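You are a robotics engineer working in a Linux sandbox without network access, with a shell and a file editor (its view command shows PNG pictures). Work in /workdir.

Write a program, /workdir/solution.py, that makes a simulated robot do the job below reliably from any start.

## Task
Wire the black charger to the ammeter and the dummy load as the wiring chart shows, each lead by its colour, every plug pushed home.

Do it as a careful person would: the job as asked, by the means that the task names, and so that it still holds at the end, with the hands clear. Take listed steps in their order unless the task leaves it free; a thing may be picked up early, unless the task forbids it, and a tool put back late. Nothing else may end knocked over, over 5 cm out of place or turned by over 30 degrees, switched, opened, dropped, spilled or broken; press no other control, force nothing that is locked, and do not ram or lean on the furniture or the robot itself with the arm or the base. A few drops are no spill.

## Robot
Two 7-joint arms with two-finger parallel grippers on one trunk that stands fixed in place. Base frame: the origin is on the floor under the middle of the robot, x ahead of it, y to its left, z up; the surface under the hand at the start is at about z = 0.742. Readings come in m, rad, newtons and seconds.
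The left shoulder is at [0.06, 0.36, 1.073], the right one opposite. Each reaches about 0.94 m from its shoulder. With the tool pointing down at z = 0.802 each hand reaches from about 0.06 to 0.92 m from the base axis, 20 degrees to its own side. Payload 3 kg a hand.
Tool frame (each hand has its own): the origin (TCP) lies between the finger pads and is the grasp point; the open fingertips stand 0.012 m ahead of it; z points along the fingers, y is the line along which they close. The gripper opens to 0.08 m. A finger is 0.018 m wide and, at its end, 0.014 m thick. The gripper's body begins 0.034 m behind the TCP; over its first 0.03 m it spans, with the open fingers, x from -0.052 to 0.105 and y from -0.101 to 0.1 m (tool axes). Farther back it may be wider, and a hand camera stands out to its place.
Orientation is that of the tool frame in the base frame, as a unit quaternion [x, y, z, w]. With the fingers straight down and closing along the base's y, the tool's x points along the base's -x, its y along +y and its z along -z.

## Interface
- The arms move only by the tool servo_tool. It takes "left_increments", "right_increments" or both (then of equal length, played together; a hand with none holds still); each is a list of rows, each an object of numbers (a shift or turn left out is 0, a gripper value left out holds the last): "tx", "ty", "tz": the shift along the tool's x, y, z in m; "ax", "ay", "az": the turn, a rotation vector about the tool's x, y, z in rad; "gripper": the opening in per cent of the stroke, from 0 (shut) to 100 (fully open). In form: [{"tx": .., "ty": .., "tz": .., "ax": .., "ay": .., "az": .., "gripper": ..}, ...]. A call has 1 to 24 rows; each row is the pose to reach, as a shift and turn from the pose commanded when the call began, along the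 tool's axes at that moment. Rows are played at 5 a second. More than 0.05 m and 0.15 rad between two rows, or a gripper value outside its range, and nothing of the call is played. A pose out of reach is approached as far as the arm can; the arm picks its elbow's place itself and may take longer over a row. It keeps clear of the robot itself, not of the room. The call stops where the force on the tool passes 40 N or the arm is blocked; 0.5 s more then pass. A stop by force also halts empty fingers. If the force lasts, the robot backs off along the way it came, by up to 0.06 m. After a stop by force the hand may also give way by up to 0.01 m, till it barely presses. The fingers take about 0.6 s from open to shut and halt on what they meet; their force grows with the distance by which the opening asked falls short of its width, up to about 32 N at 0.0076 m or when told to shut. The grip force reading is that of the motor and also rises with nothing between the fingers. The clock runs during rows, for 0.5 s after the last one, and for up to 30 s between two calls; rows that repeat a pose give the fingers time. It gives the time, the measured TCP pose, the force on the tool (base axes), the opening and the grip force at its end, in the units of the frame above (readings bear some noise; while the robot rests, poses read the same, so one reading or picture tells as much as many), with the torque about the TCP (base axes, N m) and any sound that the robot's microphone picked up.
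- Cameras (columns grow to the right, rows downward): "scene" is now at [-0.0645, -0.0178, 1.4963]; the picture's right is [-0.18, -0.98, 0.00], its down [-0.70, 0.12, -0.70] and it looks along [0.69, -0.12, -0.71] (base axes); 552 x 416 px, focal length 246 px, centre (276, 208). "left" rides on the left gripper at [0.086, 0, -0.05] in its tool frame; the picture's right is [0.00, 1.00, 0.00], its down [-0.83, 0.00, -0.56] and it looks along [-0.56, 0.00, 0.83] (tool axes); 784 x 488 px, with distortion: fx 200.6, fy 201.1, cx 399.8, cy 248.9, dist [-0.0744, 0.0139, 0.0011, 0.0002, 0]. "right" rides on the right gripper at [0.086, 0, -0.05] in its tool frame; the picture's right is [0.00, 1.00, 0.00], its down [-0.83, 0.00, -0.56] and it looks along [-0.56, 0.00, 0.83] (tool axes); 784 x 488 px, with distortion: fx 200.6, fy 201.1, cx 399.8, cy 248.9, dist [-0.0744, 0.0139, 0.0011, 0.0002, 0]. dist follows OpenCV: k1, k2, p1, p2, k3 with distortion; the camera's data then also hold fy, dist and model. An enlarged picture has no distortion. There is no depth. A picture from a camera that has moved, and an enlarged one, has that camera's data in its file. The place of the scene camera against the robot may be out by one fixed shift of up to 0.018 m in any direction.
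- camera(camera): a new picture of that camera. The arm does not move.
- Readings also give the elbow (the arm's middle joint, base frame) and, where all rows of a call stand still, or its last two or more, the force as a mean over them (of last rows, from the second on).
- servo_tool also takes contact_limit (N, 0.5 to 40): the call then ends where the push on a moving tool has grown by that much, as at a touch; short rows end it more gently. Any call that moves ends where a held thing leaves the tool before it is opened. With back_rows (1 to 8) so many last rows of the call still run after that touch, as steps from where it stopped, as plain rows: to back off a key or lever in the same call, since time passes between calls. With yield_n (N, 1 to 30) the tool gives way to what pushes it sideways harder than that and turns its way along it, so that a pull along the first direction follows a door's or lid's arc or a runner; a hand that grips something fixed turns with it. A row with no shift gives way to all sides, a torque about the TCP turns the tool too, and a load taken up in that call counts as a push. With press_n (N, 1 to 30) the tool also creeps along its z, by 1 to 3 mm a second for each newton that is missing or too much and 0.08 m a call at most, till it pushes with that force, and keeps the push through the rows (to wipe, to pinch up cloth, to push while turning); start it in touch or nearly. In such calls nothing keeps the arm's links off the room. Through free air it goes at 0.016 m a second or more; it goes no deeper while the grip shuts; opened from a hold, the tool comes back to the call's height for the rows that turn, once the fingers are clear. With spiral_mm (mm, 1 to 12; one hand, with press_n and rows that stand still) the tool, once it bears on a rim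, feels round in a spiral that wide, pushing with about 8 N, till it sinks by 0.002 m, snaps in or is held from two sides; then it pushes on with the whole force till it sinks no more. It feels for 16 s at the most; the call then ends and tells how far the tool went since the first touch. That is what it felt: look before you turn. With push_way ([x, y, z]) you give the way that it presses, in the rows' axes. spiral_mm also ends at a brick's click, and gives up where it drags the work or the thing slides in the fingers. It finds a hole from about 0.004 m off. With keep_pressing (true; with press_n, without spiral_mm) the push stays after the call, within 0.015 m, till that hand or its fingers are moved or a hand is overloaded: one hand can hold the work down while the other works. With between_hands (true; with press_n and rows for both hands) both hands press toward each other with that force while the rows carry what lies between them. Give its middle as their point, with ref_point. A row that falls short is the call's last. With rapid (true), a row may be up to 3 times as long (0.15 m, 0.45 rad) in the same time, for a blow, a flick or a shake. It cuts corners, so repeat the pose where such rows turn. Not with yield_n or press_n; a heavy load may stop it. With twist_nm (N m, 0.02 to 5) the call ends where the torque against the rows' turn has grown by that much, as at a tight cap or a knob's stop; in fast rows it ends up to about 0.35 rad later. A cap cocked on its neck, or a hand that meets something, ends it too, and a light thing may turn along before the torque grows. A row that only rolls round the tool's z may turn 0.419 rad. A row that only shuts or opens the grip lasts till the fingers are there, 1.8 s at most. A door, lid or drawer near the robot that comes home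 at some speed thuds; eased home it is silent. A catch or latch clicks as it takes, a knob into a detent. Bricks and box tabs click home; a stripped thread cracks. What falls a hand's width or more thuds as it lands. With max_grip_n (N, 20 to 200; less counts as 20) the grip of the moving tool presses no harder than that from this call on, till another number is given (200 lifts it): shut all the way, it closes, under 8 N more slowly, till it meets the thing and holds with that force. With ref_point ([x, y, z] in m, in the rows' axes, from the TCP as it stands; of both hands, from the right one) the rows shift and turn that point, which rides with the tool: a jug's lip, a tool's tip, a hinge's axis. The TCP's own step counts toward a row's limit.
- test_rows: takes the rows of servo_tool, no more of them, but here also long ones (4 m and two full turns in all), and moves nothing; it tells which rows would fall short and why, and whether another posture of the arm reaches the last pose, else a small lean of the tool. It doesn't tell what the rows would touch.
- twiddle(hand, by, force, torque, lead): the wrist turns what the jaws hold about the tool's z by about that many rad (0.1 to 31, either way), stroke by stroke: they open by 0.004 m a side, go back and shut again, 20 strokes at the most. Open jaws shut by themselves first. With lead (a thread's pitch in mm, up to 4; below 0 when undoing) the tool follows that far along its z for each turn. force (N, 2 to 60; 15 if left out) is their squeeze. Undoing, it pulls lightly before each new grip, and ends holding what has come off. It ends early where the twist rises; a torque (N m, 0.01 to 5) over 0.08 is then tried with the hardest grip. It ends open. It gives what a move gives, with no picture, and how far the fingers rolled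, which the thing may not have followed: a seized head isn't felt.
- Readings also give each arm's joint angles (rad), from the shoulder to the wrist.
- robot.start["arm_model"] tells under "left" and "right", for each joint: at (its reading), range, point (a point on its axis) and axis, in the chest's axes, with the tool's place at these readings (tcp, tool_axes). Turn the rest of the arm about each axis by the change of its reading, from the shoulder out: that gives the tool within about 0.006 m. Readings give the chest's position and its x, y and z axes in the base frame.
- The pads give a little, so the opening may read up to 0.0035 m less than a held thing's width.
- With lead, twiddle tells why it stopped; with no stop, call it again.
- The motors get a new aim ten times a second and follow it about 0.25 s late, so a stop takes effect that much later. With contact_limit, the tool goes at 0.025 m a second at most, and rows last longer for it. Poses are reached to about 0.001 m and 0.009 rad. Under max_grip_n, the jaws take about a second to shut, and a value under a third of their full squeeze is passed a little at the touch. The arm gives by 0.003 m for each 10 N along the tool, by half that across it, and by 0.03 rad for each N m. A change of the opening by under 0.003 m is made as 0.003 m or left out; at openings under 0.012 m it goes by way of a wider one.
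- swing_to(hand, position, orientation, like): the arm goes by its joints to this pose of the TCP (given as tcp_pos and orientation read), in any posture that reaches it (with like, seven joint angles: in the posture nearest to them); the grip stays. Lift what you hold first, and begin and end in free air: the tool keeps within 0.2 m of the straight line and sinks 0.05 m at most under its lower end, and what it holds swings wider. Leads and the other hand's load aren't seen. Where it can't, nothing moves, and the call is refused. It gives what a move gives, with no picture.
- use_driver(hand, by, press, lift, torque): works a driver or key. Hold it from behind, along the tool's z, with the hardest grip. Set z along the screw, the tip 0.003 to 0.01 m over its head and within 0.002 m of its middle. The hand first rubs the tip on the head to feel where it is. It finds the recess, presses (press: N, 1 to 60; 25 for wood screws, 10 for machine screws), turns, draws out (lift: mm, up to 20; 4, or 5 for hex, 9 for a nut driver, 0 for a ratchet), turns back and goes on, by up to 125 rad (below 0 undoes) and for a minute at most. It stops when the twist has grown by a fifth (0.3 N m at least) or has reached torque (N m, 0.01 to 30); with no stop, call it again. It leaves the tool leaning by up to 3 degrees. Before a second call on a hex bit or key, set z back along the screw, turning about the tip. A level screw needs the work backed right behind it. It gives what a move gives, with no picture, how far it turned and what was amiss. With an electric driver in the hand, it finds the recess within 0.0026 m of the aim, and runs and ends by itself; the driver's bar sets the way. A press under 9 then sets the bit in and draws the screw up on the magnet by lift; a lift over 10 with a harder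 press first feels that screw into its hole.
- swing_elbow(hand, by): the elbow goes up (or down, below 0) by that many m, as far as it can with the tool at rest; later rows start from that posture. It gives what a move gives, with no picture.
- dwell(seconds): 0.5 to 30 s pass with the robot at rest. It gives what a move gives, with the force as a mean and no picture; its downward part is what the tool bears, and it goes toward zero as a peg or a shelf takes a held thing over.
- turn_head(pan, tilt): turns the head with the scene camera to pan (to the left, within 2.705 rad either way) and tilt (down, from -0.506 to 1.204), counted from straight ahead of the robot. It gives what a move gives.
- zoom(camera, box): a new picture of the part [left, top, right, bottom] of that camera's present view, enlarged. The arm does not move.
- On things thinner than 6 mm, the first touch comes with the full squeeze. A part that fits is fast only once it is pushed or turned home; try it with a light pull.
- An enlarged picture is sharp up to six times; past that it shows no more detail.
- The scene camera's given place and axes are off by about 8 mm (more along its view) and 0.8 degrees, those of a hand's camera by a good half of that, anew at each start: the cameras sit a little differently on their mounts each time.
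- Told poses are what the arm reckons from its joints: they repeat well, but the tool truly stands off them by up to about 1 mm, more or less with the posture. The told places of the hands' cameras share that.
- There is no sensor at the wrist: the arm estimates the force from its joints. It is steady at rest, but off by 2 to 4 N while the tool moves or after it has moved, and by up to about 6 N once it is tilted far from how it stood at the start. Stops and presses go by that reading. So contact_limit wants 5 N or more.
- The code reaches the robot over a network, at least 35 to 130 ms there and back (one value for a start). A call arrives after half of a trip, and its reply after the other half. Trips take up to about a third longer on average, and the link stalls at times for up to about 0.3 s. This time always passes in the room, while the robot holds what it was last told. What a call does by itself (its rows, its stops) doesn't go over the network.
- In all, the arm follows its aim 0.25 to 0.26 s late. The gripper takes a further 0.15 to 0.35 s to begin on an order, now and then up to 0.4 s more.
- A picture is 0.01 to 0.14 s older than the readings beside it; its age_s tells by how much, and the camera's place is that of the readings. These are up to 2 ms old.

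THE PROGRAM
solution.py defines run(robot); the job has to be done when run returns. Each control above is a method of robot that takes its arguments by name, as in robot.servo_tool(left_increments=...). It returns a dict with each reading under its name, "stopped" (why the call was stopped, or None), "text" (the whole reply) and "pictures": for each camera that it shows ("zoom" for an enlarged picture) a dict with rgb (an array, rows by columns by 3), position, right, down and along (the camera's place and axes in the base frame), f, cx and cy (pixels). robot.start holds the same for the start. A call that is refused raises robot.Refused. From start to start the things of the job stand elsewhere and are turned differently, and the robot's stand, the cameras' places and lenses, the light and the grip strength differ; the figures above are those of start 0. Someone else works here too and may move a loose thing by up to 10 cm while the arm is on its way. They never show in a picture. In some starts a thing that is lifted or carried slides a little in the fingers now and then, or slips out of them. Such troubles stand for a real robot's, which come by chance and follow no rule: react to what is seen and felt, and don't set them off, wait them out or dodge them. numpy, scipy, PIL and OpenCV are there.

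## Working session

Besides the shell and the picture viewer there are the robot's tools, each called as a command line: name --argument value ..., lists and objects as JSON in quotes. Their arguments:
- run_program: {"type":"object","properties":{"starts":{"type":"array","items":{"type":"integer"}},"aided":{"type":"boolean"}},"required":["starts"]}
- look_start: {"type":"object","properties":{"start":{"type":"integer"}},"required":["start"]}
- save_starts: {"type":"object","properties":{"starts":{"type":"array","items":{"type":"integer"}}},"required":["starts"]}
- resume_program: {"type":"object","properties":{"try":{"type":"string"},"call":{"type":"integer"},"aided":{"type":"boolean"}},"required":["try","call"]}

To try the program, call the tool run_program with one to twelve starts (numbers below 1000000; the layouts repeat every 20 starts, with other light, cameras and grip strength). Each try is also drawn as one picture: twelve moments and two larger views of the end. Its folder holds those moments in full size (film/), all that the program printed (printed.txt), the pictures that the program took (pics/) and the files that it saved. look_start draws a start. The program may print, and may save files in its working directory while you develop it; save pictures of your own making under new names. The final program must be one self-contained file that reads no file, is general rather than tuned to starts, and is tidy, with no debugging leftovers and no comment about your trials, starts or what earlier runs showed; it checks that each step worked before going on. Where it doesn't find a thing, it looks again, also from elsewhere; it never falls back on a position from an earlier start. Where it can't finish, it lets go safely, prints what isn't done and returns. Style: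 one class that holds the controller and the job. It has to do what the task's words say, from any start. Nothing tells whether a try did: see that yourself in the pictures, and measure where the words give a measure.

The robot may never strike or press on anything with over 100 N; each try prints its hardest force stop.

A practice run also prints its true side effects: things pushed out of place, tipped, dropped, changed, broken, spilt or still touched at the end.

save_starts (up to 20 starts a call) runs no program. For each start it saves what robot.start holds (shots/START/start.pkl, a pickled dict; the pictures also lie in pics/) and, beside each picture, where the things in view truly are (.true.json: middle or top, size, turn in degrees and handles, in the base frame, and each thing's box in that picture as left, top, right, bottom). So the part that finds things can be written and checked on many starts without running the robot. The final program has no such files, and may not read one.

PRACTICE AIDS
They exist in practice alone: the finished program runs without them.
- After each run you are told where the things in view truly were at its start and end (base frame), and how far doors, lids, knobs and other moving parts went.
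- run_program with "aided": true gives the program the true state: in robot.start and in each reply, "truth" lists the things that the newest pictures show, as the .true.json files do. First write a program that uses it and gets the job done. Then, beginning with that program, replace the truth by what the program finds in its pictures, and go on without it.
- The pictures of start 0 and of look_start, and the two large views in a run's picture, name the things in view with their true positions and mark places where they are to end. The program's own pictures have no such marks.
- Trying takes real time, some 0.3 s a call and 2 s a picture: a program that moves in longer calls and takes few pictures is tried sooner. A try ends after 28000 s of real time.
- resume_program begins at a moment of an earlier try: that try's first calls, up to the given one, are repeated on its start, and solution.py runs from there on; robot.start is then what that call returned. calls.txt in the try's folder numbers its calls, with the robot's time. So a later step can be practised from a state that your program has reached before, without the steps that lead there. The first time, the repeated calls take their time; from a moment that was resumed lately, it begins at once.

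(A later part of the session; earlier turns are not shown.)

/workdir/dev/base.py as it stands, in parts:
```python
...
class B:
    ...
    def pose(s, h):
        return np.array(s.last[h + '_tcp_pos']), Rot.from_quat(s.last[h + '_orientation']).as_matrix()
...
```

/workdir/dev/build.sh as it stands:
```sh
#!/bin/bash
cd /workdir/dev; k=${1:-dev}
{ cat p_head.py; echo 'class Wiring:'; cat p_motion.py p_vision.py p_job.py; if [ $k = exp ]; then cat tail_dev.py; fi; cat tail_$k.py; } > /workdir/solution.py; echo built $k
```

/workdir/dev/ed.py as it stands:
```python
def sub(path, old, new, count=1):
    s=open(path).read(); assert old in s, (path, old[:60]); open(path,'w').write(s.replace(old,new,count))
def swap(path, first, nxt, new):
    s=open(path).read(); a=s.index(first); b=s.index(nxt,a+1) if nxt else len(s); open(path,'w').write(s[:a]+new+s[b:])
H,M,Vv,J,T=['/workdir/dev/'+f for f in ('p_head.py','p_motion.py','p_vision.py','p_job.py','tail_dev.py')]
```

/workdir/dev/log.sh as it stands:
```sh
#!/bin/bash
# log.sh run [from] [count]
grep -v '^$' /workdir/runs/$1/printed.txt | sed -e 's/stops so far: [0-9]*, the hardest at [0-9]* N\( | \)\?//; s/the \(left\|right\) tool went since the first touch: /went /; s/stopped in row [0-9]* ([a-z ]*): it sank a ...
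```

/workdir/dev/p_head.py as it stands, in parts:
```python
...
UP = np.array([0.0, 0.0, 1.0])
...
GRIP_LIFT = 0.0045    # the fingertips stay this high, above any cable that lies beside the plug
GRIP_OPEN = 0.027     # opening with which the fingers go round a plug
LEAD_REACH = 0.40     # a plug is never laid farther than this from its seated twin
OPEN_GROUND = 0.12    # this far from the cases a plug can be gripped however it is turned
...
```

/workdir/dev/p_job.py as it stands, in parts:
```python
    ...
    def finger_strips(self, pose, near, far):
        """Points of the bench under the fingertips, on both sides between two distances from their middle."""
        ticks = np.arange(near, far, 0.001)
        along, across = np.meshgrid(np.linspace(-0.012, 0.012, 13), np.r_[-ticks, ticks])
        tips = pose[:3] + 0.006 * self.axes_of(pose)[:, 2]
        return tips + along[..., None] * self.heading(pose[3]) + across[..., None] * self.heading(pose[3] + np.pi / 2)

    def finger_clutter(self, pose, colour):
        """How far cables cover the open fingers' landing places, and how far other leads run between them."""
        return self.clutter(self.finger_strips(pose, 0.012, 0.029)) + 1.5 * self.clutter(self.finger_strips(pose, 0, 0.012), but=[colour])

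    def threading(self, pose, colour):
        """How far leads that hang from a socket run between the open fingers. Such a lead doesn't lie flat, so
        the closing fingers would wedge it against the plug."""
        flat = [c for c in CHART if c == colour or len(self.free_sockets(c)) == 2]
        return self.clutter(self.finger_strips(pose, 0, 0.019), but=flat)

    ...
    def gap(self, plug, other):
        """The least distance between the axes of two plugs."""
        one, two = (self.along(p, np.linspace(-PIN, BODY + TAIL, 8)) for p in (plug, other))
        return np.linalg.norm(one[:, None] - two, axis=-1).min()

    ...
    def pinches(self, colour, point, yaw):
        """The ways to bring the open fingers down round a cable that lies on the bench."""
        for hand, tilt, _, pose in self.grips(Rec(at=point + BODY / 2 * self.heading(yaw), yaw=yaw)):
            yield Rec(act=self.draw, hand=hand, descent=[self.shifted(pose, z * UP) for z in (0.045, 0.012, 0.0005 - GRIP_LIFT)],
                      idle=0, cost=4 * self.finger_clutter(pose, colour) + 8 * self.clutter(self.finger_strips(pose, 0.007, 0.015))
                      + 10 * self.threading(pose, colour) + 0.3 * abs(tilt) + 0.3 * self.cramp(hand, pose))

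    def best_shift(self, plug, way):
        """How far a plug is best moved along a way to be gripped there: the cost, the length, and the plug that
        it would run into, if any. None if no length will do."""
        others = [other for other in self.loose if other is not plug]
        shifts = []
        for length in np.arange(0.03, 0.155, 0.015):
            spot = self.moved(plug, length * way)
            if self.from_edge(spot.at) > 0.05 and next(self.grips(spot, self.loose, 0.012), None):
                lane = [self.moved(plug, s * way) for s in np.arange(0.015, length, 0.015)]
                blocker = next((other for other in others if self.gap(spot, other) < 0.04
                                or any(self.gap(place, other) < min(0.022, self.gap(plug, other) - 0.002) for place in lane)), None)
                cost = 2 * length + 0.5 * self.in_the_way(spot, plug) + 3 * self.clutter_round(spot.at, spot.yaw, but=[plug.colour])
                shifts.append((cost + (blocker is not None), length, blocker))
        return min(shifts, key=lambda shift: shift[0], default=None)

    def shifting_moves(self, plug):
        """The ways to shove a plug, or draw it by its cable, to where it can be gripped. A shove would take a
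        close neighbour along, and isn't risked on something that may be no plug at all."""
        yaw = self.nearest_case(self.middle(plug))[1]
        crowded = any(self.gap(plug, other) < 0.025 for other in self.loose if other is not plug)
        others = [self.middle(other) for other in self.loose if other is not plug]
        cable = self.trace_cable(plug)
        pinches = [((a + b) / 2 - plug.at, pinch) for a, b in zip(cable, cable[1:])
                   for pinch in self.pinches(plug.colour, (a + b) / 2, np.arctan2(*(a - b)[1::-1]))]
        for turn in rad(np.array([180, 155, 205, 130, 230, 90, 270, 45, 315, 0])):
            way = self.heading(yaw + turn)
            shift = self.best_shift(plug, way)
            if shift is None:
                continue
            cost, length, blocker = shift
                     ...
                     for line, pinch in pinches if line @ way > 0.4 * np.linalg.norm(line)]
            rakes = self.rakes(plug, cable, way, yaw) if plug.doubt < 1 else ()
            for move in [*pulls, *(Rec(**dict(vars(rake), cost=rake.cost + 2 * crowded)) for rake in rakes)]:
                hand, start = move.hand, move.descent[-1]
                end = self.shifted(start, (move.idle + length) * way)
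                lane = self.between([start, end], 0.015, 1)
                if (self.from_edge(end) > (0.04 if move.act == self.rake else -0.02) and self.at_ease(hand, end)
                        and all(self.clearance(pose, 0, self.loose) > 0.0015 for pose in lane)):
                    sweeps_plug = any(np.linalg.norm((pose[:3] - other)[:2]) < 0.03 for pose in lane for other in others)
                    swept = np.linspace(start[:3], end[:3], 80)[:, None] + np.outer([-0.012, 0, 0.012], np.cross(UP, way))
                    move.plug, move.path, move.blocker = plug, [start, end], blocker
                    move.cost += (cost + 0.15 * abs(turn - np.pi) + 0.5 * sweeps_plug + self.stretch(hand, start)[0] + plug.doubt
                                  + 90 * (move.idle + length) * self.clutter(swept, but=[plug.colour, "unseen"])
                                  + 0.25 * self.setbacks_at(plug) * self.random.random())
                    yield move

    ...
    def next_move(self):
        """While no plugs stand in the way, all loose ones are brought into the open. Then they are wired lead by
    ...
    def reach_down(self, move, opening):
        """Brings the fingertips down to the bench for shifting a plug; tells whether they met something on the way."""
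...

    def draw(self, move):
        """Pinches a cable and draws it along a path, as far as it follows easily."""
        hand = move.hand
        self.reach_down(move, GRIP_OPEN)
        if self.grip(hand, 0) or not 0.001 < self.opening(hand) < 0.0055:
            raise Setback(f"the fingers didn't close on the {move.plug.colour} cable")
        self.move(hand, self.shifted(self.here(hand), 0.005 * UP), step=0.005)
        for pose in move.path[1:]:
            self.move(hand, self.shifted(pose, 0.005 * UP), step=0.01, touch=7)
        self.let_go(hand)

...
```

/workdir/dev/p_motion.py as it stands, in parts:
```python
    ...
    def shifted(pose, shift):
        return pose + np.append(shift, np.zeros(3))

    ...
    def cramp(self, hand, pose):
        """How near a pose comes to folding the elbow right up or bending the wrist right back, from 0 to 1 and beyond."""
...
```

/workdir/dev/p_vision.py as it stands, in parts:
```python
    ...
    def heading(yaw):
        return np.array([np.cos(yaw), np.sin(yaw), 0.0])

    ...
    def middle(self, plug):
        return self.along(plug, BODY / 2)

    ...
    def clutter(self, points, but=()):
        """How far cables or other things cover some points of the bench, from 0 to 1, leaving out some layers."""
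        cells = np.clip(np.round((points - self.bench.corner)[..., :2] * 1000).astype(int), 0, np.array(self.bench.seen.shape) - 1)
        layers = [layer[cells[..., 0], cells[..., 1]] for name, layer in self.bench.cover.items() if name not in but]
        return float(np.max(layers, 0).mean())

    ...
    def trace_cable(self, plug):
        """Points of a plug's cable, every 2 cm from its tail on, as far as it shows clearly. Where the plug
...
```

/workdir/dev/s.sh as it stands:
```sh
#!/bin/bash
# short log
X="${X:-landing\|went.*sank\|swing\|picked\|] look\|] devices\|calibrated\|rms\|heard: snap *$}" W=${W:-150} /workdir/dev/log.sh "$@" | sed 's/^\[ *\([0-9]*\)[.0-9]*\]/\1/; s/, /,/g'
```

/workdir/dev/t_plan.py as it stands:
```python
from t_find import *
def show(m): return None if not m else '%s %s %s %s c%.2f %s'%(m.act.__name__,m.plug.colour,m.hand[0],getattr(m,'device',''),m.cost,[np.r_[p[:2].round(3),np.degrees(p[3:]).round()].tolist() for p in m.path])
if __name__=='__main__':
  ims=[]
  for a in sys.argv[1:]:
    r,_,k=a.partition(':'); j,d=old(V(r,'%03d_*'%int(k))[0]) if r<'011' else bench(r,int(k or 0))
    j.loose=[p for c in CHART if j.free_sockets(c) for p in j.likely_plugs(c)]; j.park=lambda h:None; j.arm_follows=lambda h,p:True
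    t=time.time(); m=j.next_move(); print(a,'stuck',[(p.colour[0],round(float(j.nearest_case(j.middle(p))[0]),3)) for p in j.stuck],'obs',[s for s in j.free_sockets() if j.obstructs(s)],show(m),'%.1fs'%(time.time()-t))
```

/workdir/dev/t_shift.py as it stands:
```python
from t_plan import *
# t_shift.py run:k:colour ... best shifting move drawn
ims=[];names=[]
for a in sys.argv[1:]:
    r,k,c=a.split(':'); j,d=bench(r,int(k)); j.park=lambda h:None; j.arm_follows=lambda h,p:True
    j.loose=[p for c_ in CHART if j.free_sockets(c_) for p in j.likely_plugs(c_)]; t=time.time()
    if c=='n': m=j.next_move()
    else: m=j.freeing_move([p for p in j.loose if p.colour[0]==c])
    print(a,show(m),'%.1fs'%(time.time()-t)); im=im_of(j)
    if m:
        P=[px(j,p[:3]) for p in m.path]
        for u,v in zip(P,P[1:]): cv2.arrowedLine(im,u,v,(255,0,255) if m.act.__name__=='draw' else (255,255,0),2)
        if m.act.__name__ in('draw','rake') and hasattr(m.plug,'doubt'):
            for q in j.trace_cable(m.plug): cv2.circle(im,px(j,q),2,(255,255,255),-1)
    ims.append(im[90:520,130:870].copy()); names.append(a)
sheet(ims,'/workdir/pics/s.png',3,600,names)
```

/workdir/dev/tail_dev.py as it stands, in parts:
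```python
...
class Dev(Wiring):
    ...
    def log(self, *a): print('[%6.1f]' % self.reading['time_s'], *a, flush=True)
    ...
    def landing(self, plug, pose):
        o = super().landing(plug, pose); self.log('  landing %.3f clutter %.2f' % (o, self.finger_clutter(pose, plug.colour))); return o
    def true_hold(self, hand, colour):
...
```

View /workdir/pics/s.png

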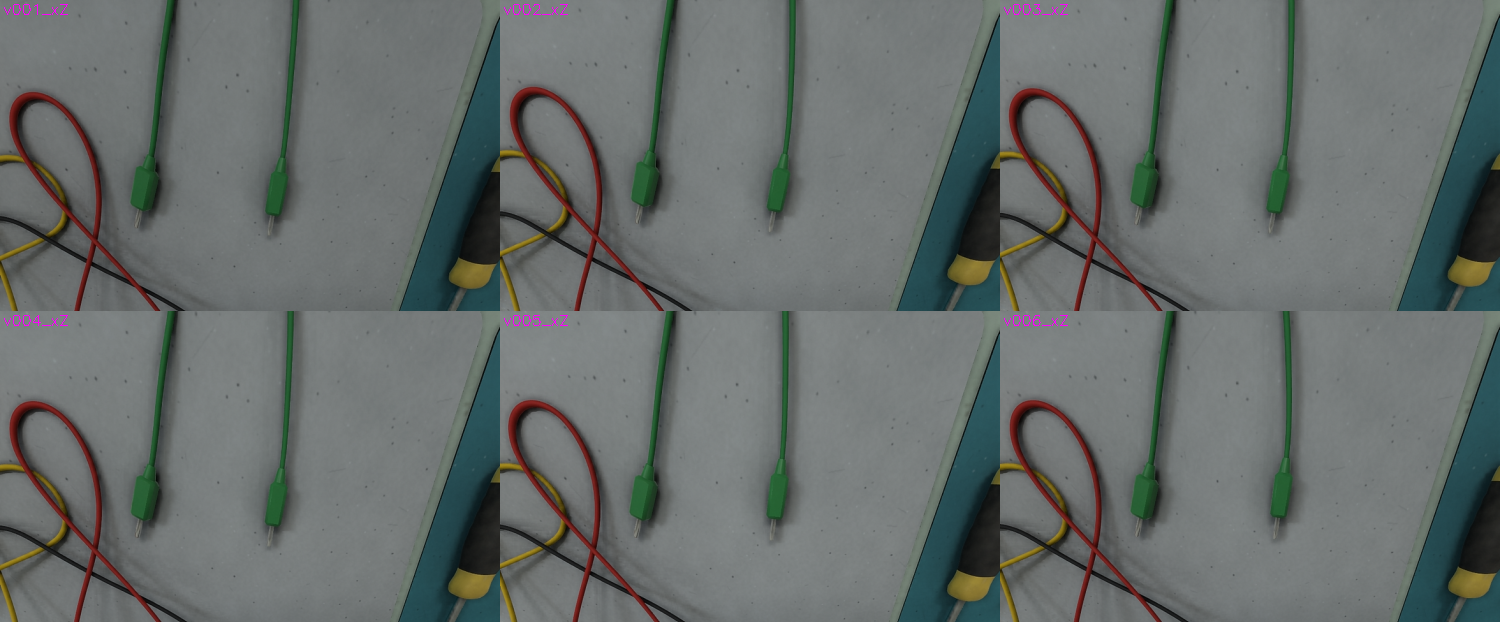

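```bash
cd /workdir/dev; python3 - <<'E'
from ed import *
sub(H,'''LEAD_REACH =''','''PINCH_OPEN = 0.018    # and round a cable
LEAD_REACH =''')
swap(J,'''            yield Rec(act=self.draw, hand=hand, descent=[self.shifted(pose, z * UP)''','''    def best_shift''','''            clutter = self.clutter(self.finger_strips(pose, 0.006, 0.025)) + self.clutter(self.finger_strips(pose, 0, 0.006), [colour])
            yield Rec(act=self.draw, hand=hand, descent=[self.shifted(pose, z * UP) for z in (0.045, 0.012, 0.0005 - GRIP_LIFT)], idle=0,
                      cost=8 * clutter + 10 * self.threading(pose, colour) + 0.3 * abs(tilt) + 0.3 * self.cramp(hand, pose))

''')
sub(J,'self.reach_down(move, GRIP_OPEN)','self.reach_down(move, PINCH_OPEN)')
sub(J,'''        crowded = any(self.gap(plug, other) < 0.025 for other in self.loose if other is not plug)
        others = [self.middle(other) for other in self.loose if other is not plug]
''','''        others = [other for other in self.loose if other is not plug]
        crowded = any(self.gap(plug, other) < 0.025 for other in others)
        spared = [(self.middle(other), 0.03) for other in others]
        spared += [(point, 0.015) for other in others if other.colour == plug.colour for point in self.trace_cable(other)]
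''')
sub(J,'''                    sweeps_plug = any(np.linalg.norm((pose[:3] - other)[:2]) < 0.03 for pose in lane for other in others)
''','''                    sweeps = any(np.linalg.norm((pose[:3] - point)[:2]) < near for pose in lane for point, near in spared)
''')
sub(J,'0.5 * sweeps_plug','0.7 * sweeps')
E
./build.sh dev; cat >> t_shift.py <<'E'
E
python3 - <<'E'
s=open('/workdir/dev/t_shift.py').read()
s=s.replace("    if c=='n': m=j.next_move()","    if c=='h': j.loose=[]; m=j.next_move()\n    elif c=='n': m=j.next_move()")
open('/workdir/dev/t_shift.py','w').write(s)
E
python3 t_shift.py 031_start9:11:g 031_start9:13:g 031_start9:17:n 031_start9:18:n 031_start9:19:n 031_start9:21:h 031_start8:1:n 027_start13:0:n 027_start16:0:n
```

```text
built dev
031_start9:11:g draw green l  c1.78 [[0.467, 0.248, -89.0, 25.0, 0.0], [0.469, 0.383, -89.0, 25.0, 0.0]] 2.1s
031_start9:13:g rake green r  c1.76 [[0.522, 0.113, -0.0, 33.0, 0.0], [0.462, 0.113, -0.0, 33.0, 0.0]] 2.1s
031_start9:17:n draw green l  c2.09 [[0.43, 0.259, -51.0, -20.0, 0.0], [0.43, 0.304, -51.0, -20.0, 0.0]] 0.9s
031_start9:18:n draw green l  c1.83 [[0.467, 0.274, -32.0, 8.0, 0.0], [0.46, 0.318, -32.0, 8.0, 0.0]] 1.5s
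031_start9:19:n draw green l  c1.96 [[0.484, 0.295, -24.0, 8.0, 0.0], [0.416, 0.354, -24.0, 8.0, 0.0]] 1.6s
031_start9:21:h draw green l  c2.47 [[0.464, 0.339, -27.0, 8.0, 0.0], [0.435, 0.347, -27.0, 8.0, 0.0]] 0.3s
031_start8:1:n rake green l  c0.56 [[0.518, 0.261, 4.0, 12.0, 0.0], [0.45, 0.256, 4.0, 12.0, 0.0]] 0.7s
027_start13:0:n rake yellow l  c0.70 [[0.607, 0.105, -0.0, 12.0, 0.0], [0.524, 0.105, -0.0, 12.0, 0.0]] 0.7s
027_start16:0:n rake yellow l  c0.72 [[0.626, 0.051, 18.0, 12.0, 0.0], [0.562, 0.03, 18.0, 12.0, 0.0]] 0.8s
```

View /workdir/pics/s.png

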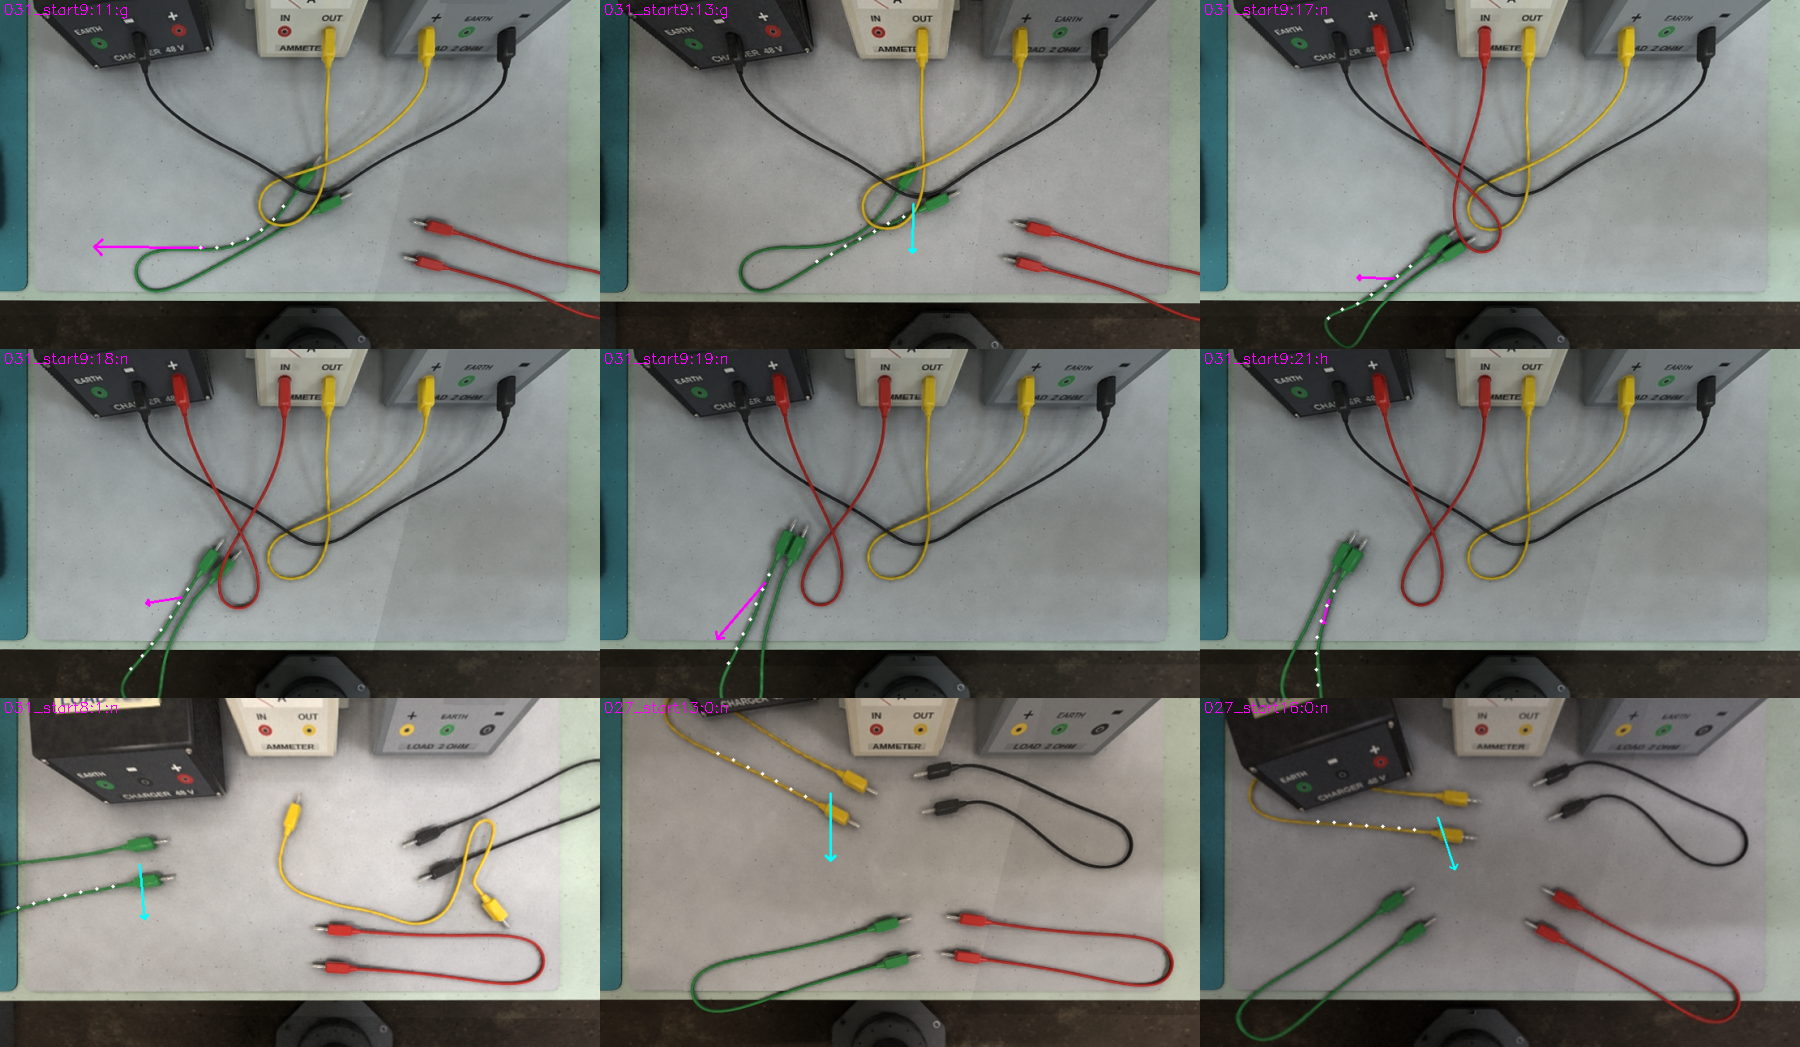

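```bash
cd /workdir/dev; python3 - <<'E'
from ed import *
sub(J,'for length in np.arange(0.03, 0.155, 0.015):','for length in np.arange(0.03 if plug.doubt < 1 else 0.06, 0.155, 0.015):')
sub(T,'''    def draw(self, move):
        super().draw(move)
''','''    def threading(self, pose, colour):
        self.last_thr = super().threading(pose, colour); return self.last_thr
''')
sub(T,"self.log('  landing %.3f clutter %.2f' % (o, self.finger_clutter(pose, plug.colour)))","d = self.shifted(pose, o * self.heading(plug.yaw)); self.log('  landing %.3f clutter %.2f thr %.2f' % (o, self.finger_clutter(d, plug.colour), self.threading(d, plug.colour)))")
sub(T,'''    def threading(self, pose, colour):
        self.last_thr = super().threading(pose, colour); return self.last_thr
''','')
E
./build.sh dev
```

```text
built dev
```

run_program --starts '[8,2,9,14]' --aided true

```text
start 8: the program ran to its end; ended at 1010 s after 459 calls; force stops 0; side effects: none; picture: runs/035_start8/film.png
truly, at the start (base frame, m): red test lead middle [0.405, -0.127, 0.744]; red banana plug middle [0.392, 0.023, 0.748], turned -93.0 degrees; red banana plug middle [0.438, 0.02, 0.748], turned -95.0 degrees; black test lead middle [0.59, -0.233, 0.744]; black banana plug middle [0.509, -0.106, 0.748], turned -72.0 degrees; black banana plug middle [0.551, -0.088, 0.748], turned -74.0 degrees; yellow test lead middle [0.62, 0.238, 0.744]; yellow banana plug middle [0.508, 0.138, 0.748], turned -129.0 degrees; yellow banana plug middle [0.544, 0.109, 0.748], turned -130.0 degrees; green test lead middle [0.497, 0.397, 0.744]; green banana plug middle [0.498, 0.247, 0.748], turned -88.0 degrees; green banana plug middle [0.544, 0.254, 0.748], turned -84.0 degrees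; tested charger middle [0.725, 0.246, 0.786], turned -86.0 degrees; nut spinner middle [0.556, 0.452, 0.758], turned 1.0 degrees; brown return box left side middle [0.526, -0.349, 0.741], turned to 0.0 degrees (shut 90.0, open 0.0); brown return box left back ear middle [0.593, -0.35, 0.741], turned to 0.0 degrees (shut 90.0, open 0.0)
truly, at the end (base frame, m): red test lead middle [0.474, 0.138, 0.761]; red banana plug middle [0.592, 0.175, 0.784], turned 104.0 degrees; red banana plug middle [0.643, 0.099, 0.784], turned -88.0 degrees; black test lead middle [0.535, 0.032, 0.766]; black banana plug middle [0.643, -0.144, 0.784], turned -149.0 degrees; black banana plug middle [0.588, 0.219, 0.784], turned -154.0 degrees; yellow test lead middle [0.546, 0.031, 0.763]; yellow banana plug middle [0.643, 0.051, 0.783], turned -93.0 degrees; yellow banana plug middle [0.643, -0.056, 0.784], turned 86.0 degrees; green test lead middle [0.507, 0.072, 0.759]; green banana plug middle [0.643, -0.1, 0.784], turned 85.0 degrees; green banana plug middle [0.584, 0.263, 0.784], turned 78.0 degrees; brown return box inner wall middle [0.413, -0.45, 0.741], turned to 0.0 degrees (shut 90.0, open 0.0); brown return box right front ear middle [0.456, -0.551, 0.741], turned to -0.0 degrees (shut 90.0, open 0.0); brown return box wall top middle [0.435, -0.45, 0.741], turned to 0.0 degrees (shut 90.0, open 0.0); blue bus bar middle [0.479, 0.556, 0.755], turned 91.0 degrees
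truly, parts that move: brown return box left side turns from 90 (shut) to 0 (open) degrees: 0 at the start, 0 to 0 on the way, 0 at the end; brown return box left back ear turns from 90 (shut) to 0 (open) degrees: 0 at the start, 0 to 0 on the way, 0 at the end; brown return box inner wall turns from 90 (shut) to 0 (open) degrees: 0 at the start, 0 to 0 on the way, 0 at the end; brown return box right front ear turns from 90 (shut) to 0 (open) degrees: -0 at the start, -0 to -0 on the way, -0 at the end; brown return box wall top turns from 90 (shut) to 0 (open) degrees: -0 at the start, -0 to -0 on the way, 0 at the end; brown return box front wall turns from 90 (shut) to 0 (open) degrees: -0 at the start, -0 to -0 on the way, -0 at the end; brown return box left front ear turns from 90 (shut) to 0 (open) degrees: -0 at the start, -0 to -0 on the way, -0 at the end; brown return box left lid wing turns from 90 (shut) to 0 (open) degrees: 0 at the start, 0 to 0 on the way, 0 at the end






















































































































































































































































































































































































































































































































































































































































































































































































































































































































































































































































































































































































































































































































































































































































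









































































































































































































































































































































































































































































































































































































































































































































































































































































































































































































































































































































end

start 2: the program ran to its end; ended at 818 s after 374 calls; force stops 0; side effects: none; picture: runs/035_start2/film.png
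truly, at the start (base frame, m): red test lead middle [0.483, -0.193, 0.744]; red banana plug middle [0.413, -0.06, 0.748], turned -73.0 degrees; red banana plug middle [0.456, -0.045, 0.748], turned -58.0 degrees; black test lead middle [0.545, -0.161, 0.744]; black banana plug middle [0.51, -0.014, 0.748], turned -81.0 degrees; black banana plug middle [0.556, -0.011, 0.748], turned -83.0 degrees; yellow test lead middle [0.581, 0.26, 0.744]; yellow banana plug middle [0.563, 0.111, 0.748], turned -88.0 degrees; yellow banana plug middle [0.608, 0.112, 0.748], turned -89.0 degrees; green test lead middle [0.444, 0.327, 0.744]; green banana plug middle [0.451, 0.177, 0.748], turned -79.0 degrees; green banana plug middle [0.496, 0.187, 0.748], turned -77.0 degrees; brown return box left back ear middle [0.593, -0.399, 0.741], turned to 0.0 degrees (shut 90.0, open 0.0); brown return box left side middle [0.526, -0.399, 0.741], turned to 0.0 degrees (shut 90.0, open 0.0); brown return box left lid wing middle [0.659, -0.41, 0.741], turned to 0.0 degrees (shut 90.0, open 0.0); brown return box left front ear middle [0.457, -0.399, 0.741], turned to -0.0 degrees (shut 90.0, open 0.0)
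truly, at the end (base frame, m): red test lead middle [0.556, 0.018, 0.767]; red banana plug middle [0.638, 0.159, 0.784], turned 49.0 degrees; red banana plug middle [0.643, 0.049, 0.784], turned -100.0 degrees; black test lead middle [0.555, -0.005, 0.758]; black banana plug middle [0.638, 0.203, 0.784], turned 106.0 degrees; black banana plug middle [0.643, -0.194, 0.784], turned -89.0 degrees; yellow test lead middle [0.501, -0.037, 0.755]; yellow banana plug middle [0.643, -0.106, 0.784], turned 81.0 degrees; yellow banana plug middle [0.643, 0.001, 0.784], turned 85.0 degrees; green test lead middle [0.547, 0.051, 0.761]; green banana plug middle [0.643, -0.15, 0.784], turned 93.0 degrees; green banana plug middle [0.638, 0.247, 0.784], turned 86.0 degrees; brown return box inner wall middle [0.413, -0.5, 0.741], turned to 0.0 degrees (shut 90.0, open 0.0); brown return box wall top middle [0.435, -0.5, 0.741], turned to -0.0 degrees (shut 90.0, open 0.0); brown return box front wall middle [0.458, -0.5, 0.741], turned to -0.0 degrees (shut 90.0, open 0.0); blue bus bar middle [0.479, 0.505, 0.755], turned 93.0 degrees
truly, parts that move: brown return box left back ear turns from 90 (shut) to 0 (open) degrees: 0 at the start, 0 to 0 on the way, 0 at the end; brown return box left side turns from 90 (shut) to 0 (open) degrees: 0 at the start, 0 to 0 on the way, 0 at the end; brown return box left lid wing turns from 90 (shut) to 0 (open) degrees: 0 at the start, 0 to 0 on the way, 0 at the end; brown return box left front ear turns from 90 (shut) to 0 (open) degrees: -0 at the start, -0 to -0 on the way, -0 at the end; brown return box inner wall turns from 90 (shut) to 0 (open) degrees: 0 at the start, 0 to 0 on the way, 0 at the end; brown return box wall top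 turns from 90 (shut) to 0 (open) degrees: -0 at the start, -0 to -0 on the way, -0 at the end; brown return box front wall turns from 90 (shut) to 0 (open) degrees: -0 at the start, -0 to -0 on the way, -0 at the end; brown return box right front ear turns from 90 (shut) to 0 (open) degrees: -0 at the start, -0 to -0 on the way, -0 at the end






































































































































































































































































































































































































































































































































































































































































































































































































































































































































































































































































































































































































































































































































































































































































































































































































































































































































































































































































































































































































































































































































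

























































































































































































































































































































































































































































end

start 9: the program ran to its end; ended at 936 s after 422 calls; force stops 0; side effects: none; picture: runs/035_start9/film.png
truly, at the start (base frame, m): red test lead middle [0.435, -0.178, 0.743]; red banana plug middle [0.448, -0.028, 0.748], turned -113.0 degrees; red banana plug middle [0.493, -0.039, 0.748], turned -106.0 degrees; black test lead middle [0.577, -0.104, 0.744]; black banana plug middle [0.633, 0.036, 0.748], turned -120.0 degrees; black banana plug middle [0.673, 0.013, 0.748], turned -121.0 degrees; yellow test lead middle [0.604, 0.339, 0.744]; yellow banana plug middle [0.613, 0.189, 0.748], turned -77.0 degrees; yellow banana plug middle [0.658, 0.199, 0.748], turned -78.0 degrees; green test lead middle [0.53, 0.235, 0.744]; green banana plug middle [0.519, 0.085, 0.748], turned -85.0 degrees; green banana plug middle [0.564, 0.089, 0.748], turned -86.0 degrees; nut spinner middle [0.6, 0.512, 0.757], turned 0.0 degrees; tested charger middle [0.824, 0.329, 0.786], turned -81.0 degrees; brown return box left side middle [0.576, -0.299, 0.741], turned to 0.0 degrees (shut 90.0, open 0.0); brown return box left back ear middle [0.643, -0.3, 0.741], turned to 0.0 degrees (shut 90.0, open 0.0)
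truly, at the end (base frame, m): red test lead middle [0.559, 0.183, 0.761]; red banana plug middle [0.693, 0.149, 0.784], turned -81.0 degrees; red banana plug middle [0.694, 0.263, 0.784], turned 95.0 degrees; black test lead middle [0.591, 0.102, 0.762]; black banana plug middle [0.688, 0.306, 0.784], turned -11.0 degrees; black banana plug middle [0.693, -0.094, 0.783], turned -139.0 degrees; yellow test lead middle [0.581, 0.117, 0.76]; yellow banana plug middle [0.693, 0.101, 0.784], turned -85.0 degrees; yellow banana plug middle [0.693, -0.006, 0.784], turned 88.0 degrees; green test lead middle [0.587, 0.148, 0.762]; green banana plug middle [0.693, -0.05, 0.784], turned 76.0 degrees; green banana plug middle [0.68, 0.35, 0.784], turned 102.0 degrees; brown return box right front ear middle [0.51, -0.508, 0.741], turned to -0.0 degrees (shut 90.0, open 0.0); brown return box inner wall middle [0.471, -0.406, 0.741], turned to 0.0 degrees (shut 90.0, open 0.0); brown return box wall top middle [0.493, -0.407, 0.741], turned to 0.0 degrees (shut 90.0, open 0.0); blue bus bar middle [0.53, 0.605, 0.755], turned 93.0 degrees
truly, parts that move: brown return box left side turns from 90 (shut) to 0 (open) degrees: 0 at the start, 0 to 0 on the way, 0 at the end; brown return box left back ear turns from 90 (shut) to 0 (open) degrees: 0 at the start, 0 to 0 on the way, 0 at the end; brown return box left front ear turns from 90 (shut) to 0 (open) degrees: -0 at the start, -0 to -0 on the way, 0 at the end; brown return box right front ear turns from 90 (shut) to 0 (open) degrees: -0 at the start, -0 to -0 on the way, -0 at the end; brown return box inner wall turns from 90 (shut) to 0 (open) degrees: 0 at the start, 0 to 0 on the way, 0 at the end; brown return box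 wall top turns from 90 (shut) to 0 (open) degrees: -0 at the start, -0 to -0 on the way, 0 at the end; brown return box front wall turns from 90 (shut) to 0 (open) degrees: -0 at the start, -0 to -0 on the way, -0 at the end; brown return box left lid wing turns from 90 (shut) to 0 (open) degrees: 0 at the start, 0 to 0 on the way, 0 at the end




































































































































































































































































































































































































































































































































































































































































































































































































































































































































































































































































































































































































































































































































































































































































































































































































































































































































































































































































































































































































































































































































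



























































































































































































































































































































































































































































end

start 14: the program ran to its end; ended at 2292 s after 1003 calls; force stops 0; side effects: none; picture: runs/035_start14/film.png
truly, at the start (base frame, m): red test lead middle [0.362, -0.248, 0.739]; red banana plug middle [0.434, -0.116, 0.748], turned -135.0 degrees; red banana plug middle [0.47, -0.144, 0.748], turned 158.0 degrees; black test lead middle [0.518, -0.214, 0.744]; black banana plug middle [0.549, -0.067, 0.748], turned -110.0 degrees; black banana plug middle [0.592, -0.083, 0.748], turned -112.0 degrees; yellow test lead middle [0.558, 0.189, 0.744]; yellow banana plug middle [0.495, 0.052, 0.748], turned -126.0 degrees; yellow banana plug middle [0.539, 0.04, 0.748], turned -106.0 degrees; green test lead middle [0.448, 0.125, 0.744]; green banana plug middle [0.434, -0.017, 0.748], turned -100.0 degrees; green banana plug middle [0.479, -0.026, 0.748], turned -85.0 degrees; brown return box left side middle [0.526, -0.449, 0.741], turned to 0.0 degrees (shut 90.0, open 0.0); brown return box left back ear middle [0.593, -0.449, 0.741], turned to 0.0 degrees (shut 90.0, open 0.0); brown return box left front ear middle [0.457, -0.449, 0.741], turned to -0.0 degrees (shut 90.0, open 0.0); brown return box left lid wing middle [0.659, -0.46, 0.741], turned to 0.0 degrees (shut 90.0, open 0.0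)
truly, at the end (base frame, m): red test lead middle [0.472, 0.014, 0.757]; red banana plug middle [0.445, 0.144, 0.748], turned 101.0 degrees; red banana plug middle [0.643, -0.001, 0.784], turned -97.0 degrees; black test lead middle [0.532, -0.069, 0.761]; black banana plug middle [0.65, 0.099, 0.783], turned 113.0 degrees; black banana plug middle [0.643, -0.244, 0.783], turned 109.0 degrees; yellow test lead middle [0.559, -0.013, 0.767]; yellow banana plug middle [0.643, -0.049, 0.783], turned 77.0 degrees; yellow banana plug middle [0.642, -0.156, 0.784], turned 78.0 degrees; green test lead middle [0.544, -0.042, 0.761]; green banana plug middle [0.632, 0.139, 0.784], turned -48.0 degrees; green banana plug middle [0.643, -0.2, 0.784], turned -34.0 degrees; brown return box inner wall middle [0.413, -0.55, 0.741], turned to 0.0 degrees (shut 90.0, open 0.0); brown return box wall top middle [0.435, -0.55, 0.741], turned to -0.0 degrees (shut 90.0, open 0.0); brown return box front wall middle [0.458, -0.55, 0.741], turned to -0.0 degrees (shut 90.0, open 0.0); brown return box left front ear middle [0.457, -0.449, 0.741], turned to -0.0 degrees (shut 90.0, open 0.0)
truly, parts that move: brown return box left side turns from 90 (shut) to 0 (open) degrees: 0 at the start, 0 to 0 on the way, 0 at the end; brown return box left back ear turns from 90 (shut) to 0 (open) degrees: 0 at the start, 0 to 0 on the way, 0 at the end; brown return box left front ear turns from 90 (shut) to 0 (open) degrees: -0 at the start, -0 to -0 on the way, -0 at the end; brown return box left lid wing turns from 90 (shut) to 0 (open) degrees: 0 at the start, 0 to 0 on the way, 0 at the end; brown return box inner wall turns from 90 (shut) to 0 (open) degrees: 0 at the start, 0 to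 0 on the way, 0 at the end; brown return box wall top turns from 90 (shut) to 0 (open) degrees: -0 at the start, -0 to -0 on the way, -0 at the end; brown return box front wall turns from 90 (shut) to 0 (open) degrees: -0 at the start, -0 to -0 on the way, -0 at the end
















































































































































































































































































































































































































































































































































































































































































































































































































































































































































































































































































































































































































































































































































































































































































































































































































































































































































































































































































































































































































































































































































































































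















































































































































































































































































































































































end
```

```bash
cd /workdir; export X='landing\|went.*sank\|swing\|picked\|] devices\|calibrated\|rms\|heard: snap *|* *@\|INSERT True\| hold \|] look'; W=130 dev/s.sh 035_start8 035_start2 035_start9 | cut -c1-130; W=150 dev/s.sh 035_start14 | cut -c1-150 | head -90
```

```text
54 MOVE draw black right c1.15 [[0.548,-0.194,72,8,0],[0.48,-0.274,72,8,0]] v16 stuck b 8s
65 WIDTH 0.0023 36.9 [ 0.5486 -0.1945 0.7551]
93 MOVE wire yellow left ammeter c2.06 [[0.498,0.063,-106,27,0],[0.632,-0.049,-0,27,0]] v20 stuck 7s
147 MOVE relay yellow left c0.45 [[0.543,0.045,-109,8,0],[0.542,0.183,-44,8,0]] v26 stuck 4s
175 * TOUCH row 5 @lay_down
198 MOVE wire yellow right load c1.35 [[0.543,0.185,-20,27,0],[0.632,-0.155,0,27,0]] v31 stuck 8s
259 MOVE wire black right load c1.45 [[0.532,-0.176,72,27,0],[0.632,-0.243,0,27,0]] v37 stuck 3s
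315 MOVE wire black right charger c2.46 [[0.545,-0.076,67,22,0],[0.603,0.117,14,22,0]] v43 stuck 2s
Trying again: the plug has slid too far in the fingers
370 MOVE wire black left charger c0.88 [[0.536,0.105,16,27,0],[0.602,0.117,14,27,0]] v50 stuck 6s
425 MOVE wire green left charger c2.25 [[0.437,-0.006,-101,27,0],[0.593,0.161,14,27,0]] v57 stuck 2s
481 MOVE wire green left load c2.75 [[0.482,-0.014,-100,27,0],[0.632,-0.199,0,27,0]] v64 stuck 2s
549 MOVE wire red right ammeter c3.58 [[0.463,-0.153,53,27,0],[0.633,-0.001,-0,27,0]] v70 stuck 6s
617 MOVE wire red left charger c2.77 [[0.464,-0.103,28,27,0],[0.612,0.075,14,27,0]] v76 stuck 4s
650 * went [0,-0.0001,-0.0004] @feel_in
668 INSERT False [-19. 0.2 0.5] 2/0@-19.0
676 * went [0.0005,-0.0013,0.0003] @feel_in
695 INSERT False [-18.8 -1.6 0.2] 1/0@-18.8
Trying again: the red plug didn't go into the charger
735 MOVE wire red right charger c1.44 [[0.431,0.009,-2,27,0],[0.612,0.075,14,27,0]] v84 stuck 7s
747 WIDTH 0.0164 37.2 [0.4308 0.0092 0.7615]
764 * went [0.0014,-0.0009,-0.0013] @feel_in
782 INSERT False [-18.4 -0.8 -0.7] 0/-1@-18.4
789 * went [0.0001,0.0002,-0.0001] @feel_in
807 INSERT False [-18.6 0. 1. ] 2/1@-18.6
Trying again: the red plug didn't go into the charger
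835 MOVE wire red right charger c0.84 [[0.495,0.123,17,27,0],[0.613,0.062,14,27,0]] v92 stuck 3s
848 WIDTH 0.0168 37.1 [0.4939 0.1228 0.761 ]
863 * went [0.0036,-0.0013,0.006] @feel_in
883 INSERT False [-12.8 -3.3 6.4] 4/-2@-12.8 2/-2@-12.8
890 * went [0.0002,-0.0005,0.0002] @feel_in
915 INSERT False [ 8.2 -4.7 -5.2] 11/1@-9.1 16/3@-7.7 18/2@-3.5 20/2@-0.4 19/3@4.2 19/3@8.4 4/0@8.2
Trying again: the red plug didn't go into the charger
932 * TOUCH row 2 @recover
957 MOVE wire red left charger c1.40 [[0.456,0.142,30,27,0],[0.625,0.064,14,27,-9]] v100 stuck 7s
1002 INSERT False [-9.7 2.3 4.5] 9/-1@-10.5 16/-2@-9.5 4/2@-9.5 4/1@-9.6 1/1@-9.7
1022 INSERT False [-2.5 -6.8 1.6] 
Trying again: the red plug didn't go into the charger
1036 * TOUCH row 3 @recover
1062 MOVE wire red right charger c1.54 [[0.453,0.055,4,27,0],[0.628,0.062,14,27,-15]] v108 stuck 5s
1116 INSERT False [ 7.3 -3.3 -1.8] 13/3@-8.9 18/3@-8.8 18/2@-5.5 20/2@-2.1 21/2@1.3 20/3@5.2 25/-1@8.9 -1/-4@8.7 7/-2@8.0 2/-1@7.3
1125 * went [0.0056,-0.0024,0.0021] @feel_in
1151 INSERT False [ 7.7 -5.6 1.3] 13/4@-5.9 17/3@-3.6 20/2@-0.5 17/2@3.2 19/2@7.5 27/3@10.1 5/-4@8.1 3/-1@7.7
Trying again: the red plug didn't go into the charger
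1180 MOVE wire red right charger c1.47 [[0.495,0.137,23,27,0],[0.641,0.067,14,27,-24]] v116 stuck 2s
Trying again: the charger has been moved
1219 * TOUCH row 2 @recover
1238 MOVE wire red right charger c2.07 [[0.437,0.143,33,27,0],[0.641,0.067,14,27,-24]] v122 stuck 2s
Trying again: the charger has been moved
1289 MOVE wire red right charger c1.49 [[0.493,0.116,2,27,0],[0.641,0.067,14,27,-24]] v128 stuck 2s
Trying again: the charger has been moved
1340 MOVE wire red right charger c1.22 [[0.536,0.146,7,27,0],[0.641,0.067,14,27,-24]] v134 stuck 2s
1355 WIDTH 0.0164 36.7 [0.535 0.1458 0.7613]
Trying again: the charger has been moved
1378 * TOUCH row 2 @recover
1398 MOVE wire red right charger c2.07 [[0.436,0.144,28,27,0],[0.641,0.067,14,27,-24]] v140 stuck 2s
1413 WIDTH 0.0164 37.0 [0.4345 0.1434 0.7613]
Trying again: the charger has been moved
1431 * TOUCH row 23 @recover
1450 MOVE wire red right charger c1.38 [[0.515,0.146,9,27,0],[0.641,0.067,14,27,-24]] v146 stuck 2s
1463 WIDTH 0.0168 36.8 [0.5145 0.1458 0.7616]
Trying again: the charger has been moved
1512 MOVE relay red left c0.38 [[0.44,0.146,31,8,0],[0.419,0.189,22,8,0]] v152 stuck 6s
1526 WIDTH 0.0164 36.7 [0.4404 0.1438 0.7593]
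1560 MOVE wire red right charger c2.50 [[0.412,0.19,72,27,0],[0.641,0.067,14,27,-24]] v157 stuck 7s
1576 WIDTH 0.0156 37.1 [0.4107 0.1891 0.7613]
Trying again: the charger has been moved
1620 MOVE wire red right charger c1.34 [[0.514,0.145,7,27,0],[0.641,0.067,14,27,-24]] v163 stuck 2s
Trying again: the charger has been moved
1680 MOVE relay red left c0.14 [[0.44,0.144,15,8,0],[0.439,0.189,22,8,0]] v169 stuck 5s
1728 MOVE wire red right charger c2.06 [[0.434,0.185,47,27,0],[0.641,0.067,14,27,-24]] v174 stuck 6s
Trying again: the charger has been moved
1766 * TOUCH row 2 @recover
1785 MOVE wire red right charger c1.27 [[0.535,0.145,-6,27,0],[0.641,0.067,14,27,-24]] v180 stuck 1s
Trying again: the charger has been moved
1822 * TOUCH row 2 @recover
1843 MOVE relay red left c0.13 [[0.438,0.143,14,8,0],[0.459,0.099,22,8,0]] v186 stuck 5s
1866 * TOUCH row 5 @lay_down
1887 MOVE wire red right charger c1.84 [[0.453,0.102,-12,27,0],[0.641,0.067,14,27,-24]] v191 stuck 5s
Trying again: the charger has been moved
1937 MOVE wire red right charger c1.61 [[0.513,0.113,-20,27,0],[0.641,0.067,14,27,-24]] v197 stuck 1s
Trying again: the charger has been moved
1975 * TOUCH row 2 @recover
2000 MOVE relay red left c0.12 [[0.44,0.143,21,8,0],[0.439,0.189,22,8,0]] v203 stuck 4s
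2021 * TOUCH row 5 @lay_down
2046 MOVE wire red right charger c2.04 [[0.436,0.184,45,27,0],[0.641,0.067,14,27,-24]] v208 stuck 9s
Trying again: the charger has been moved
2084 * TOUCH row 3 @recover
2108 MOVE relay red left c0.12 [[0.499,0.144,-4,8,0],[0.477,0.195,-0,8,0]] v214 stuck 9s
2148 MOVE wire red right charger c1.68 [[0.474,0.193,25,27,0],[0.641,0.067,14,27,-24]] v219 stuck 4stail: invalid number of lines: ‘+035_start2’
head: invalid trailing option -- _
Try 'head --help' for more information.
```

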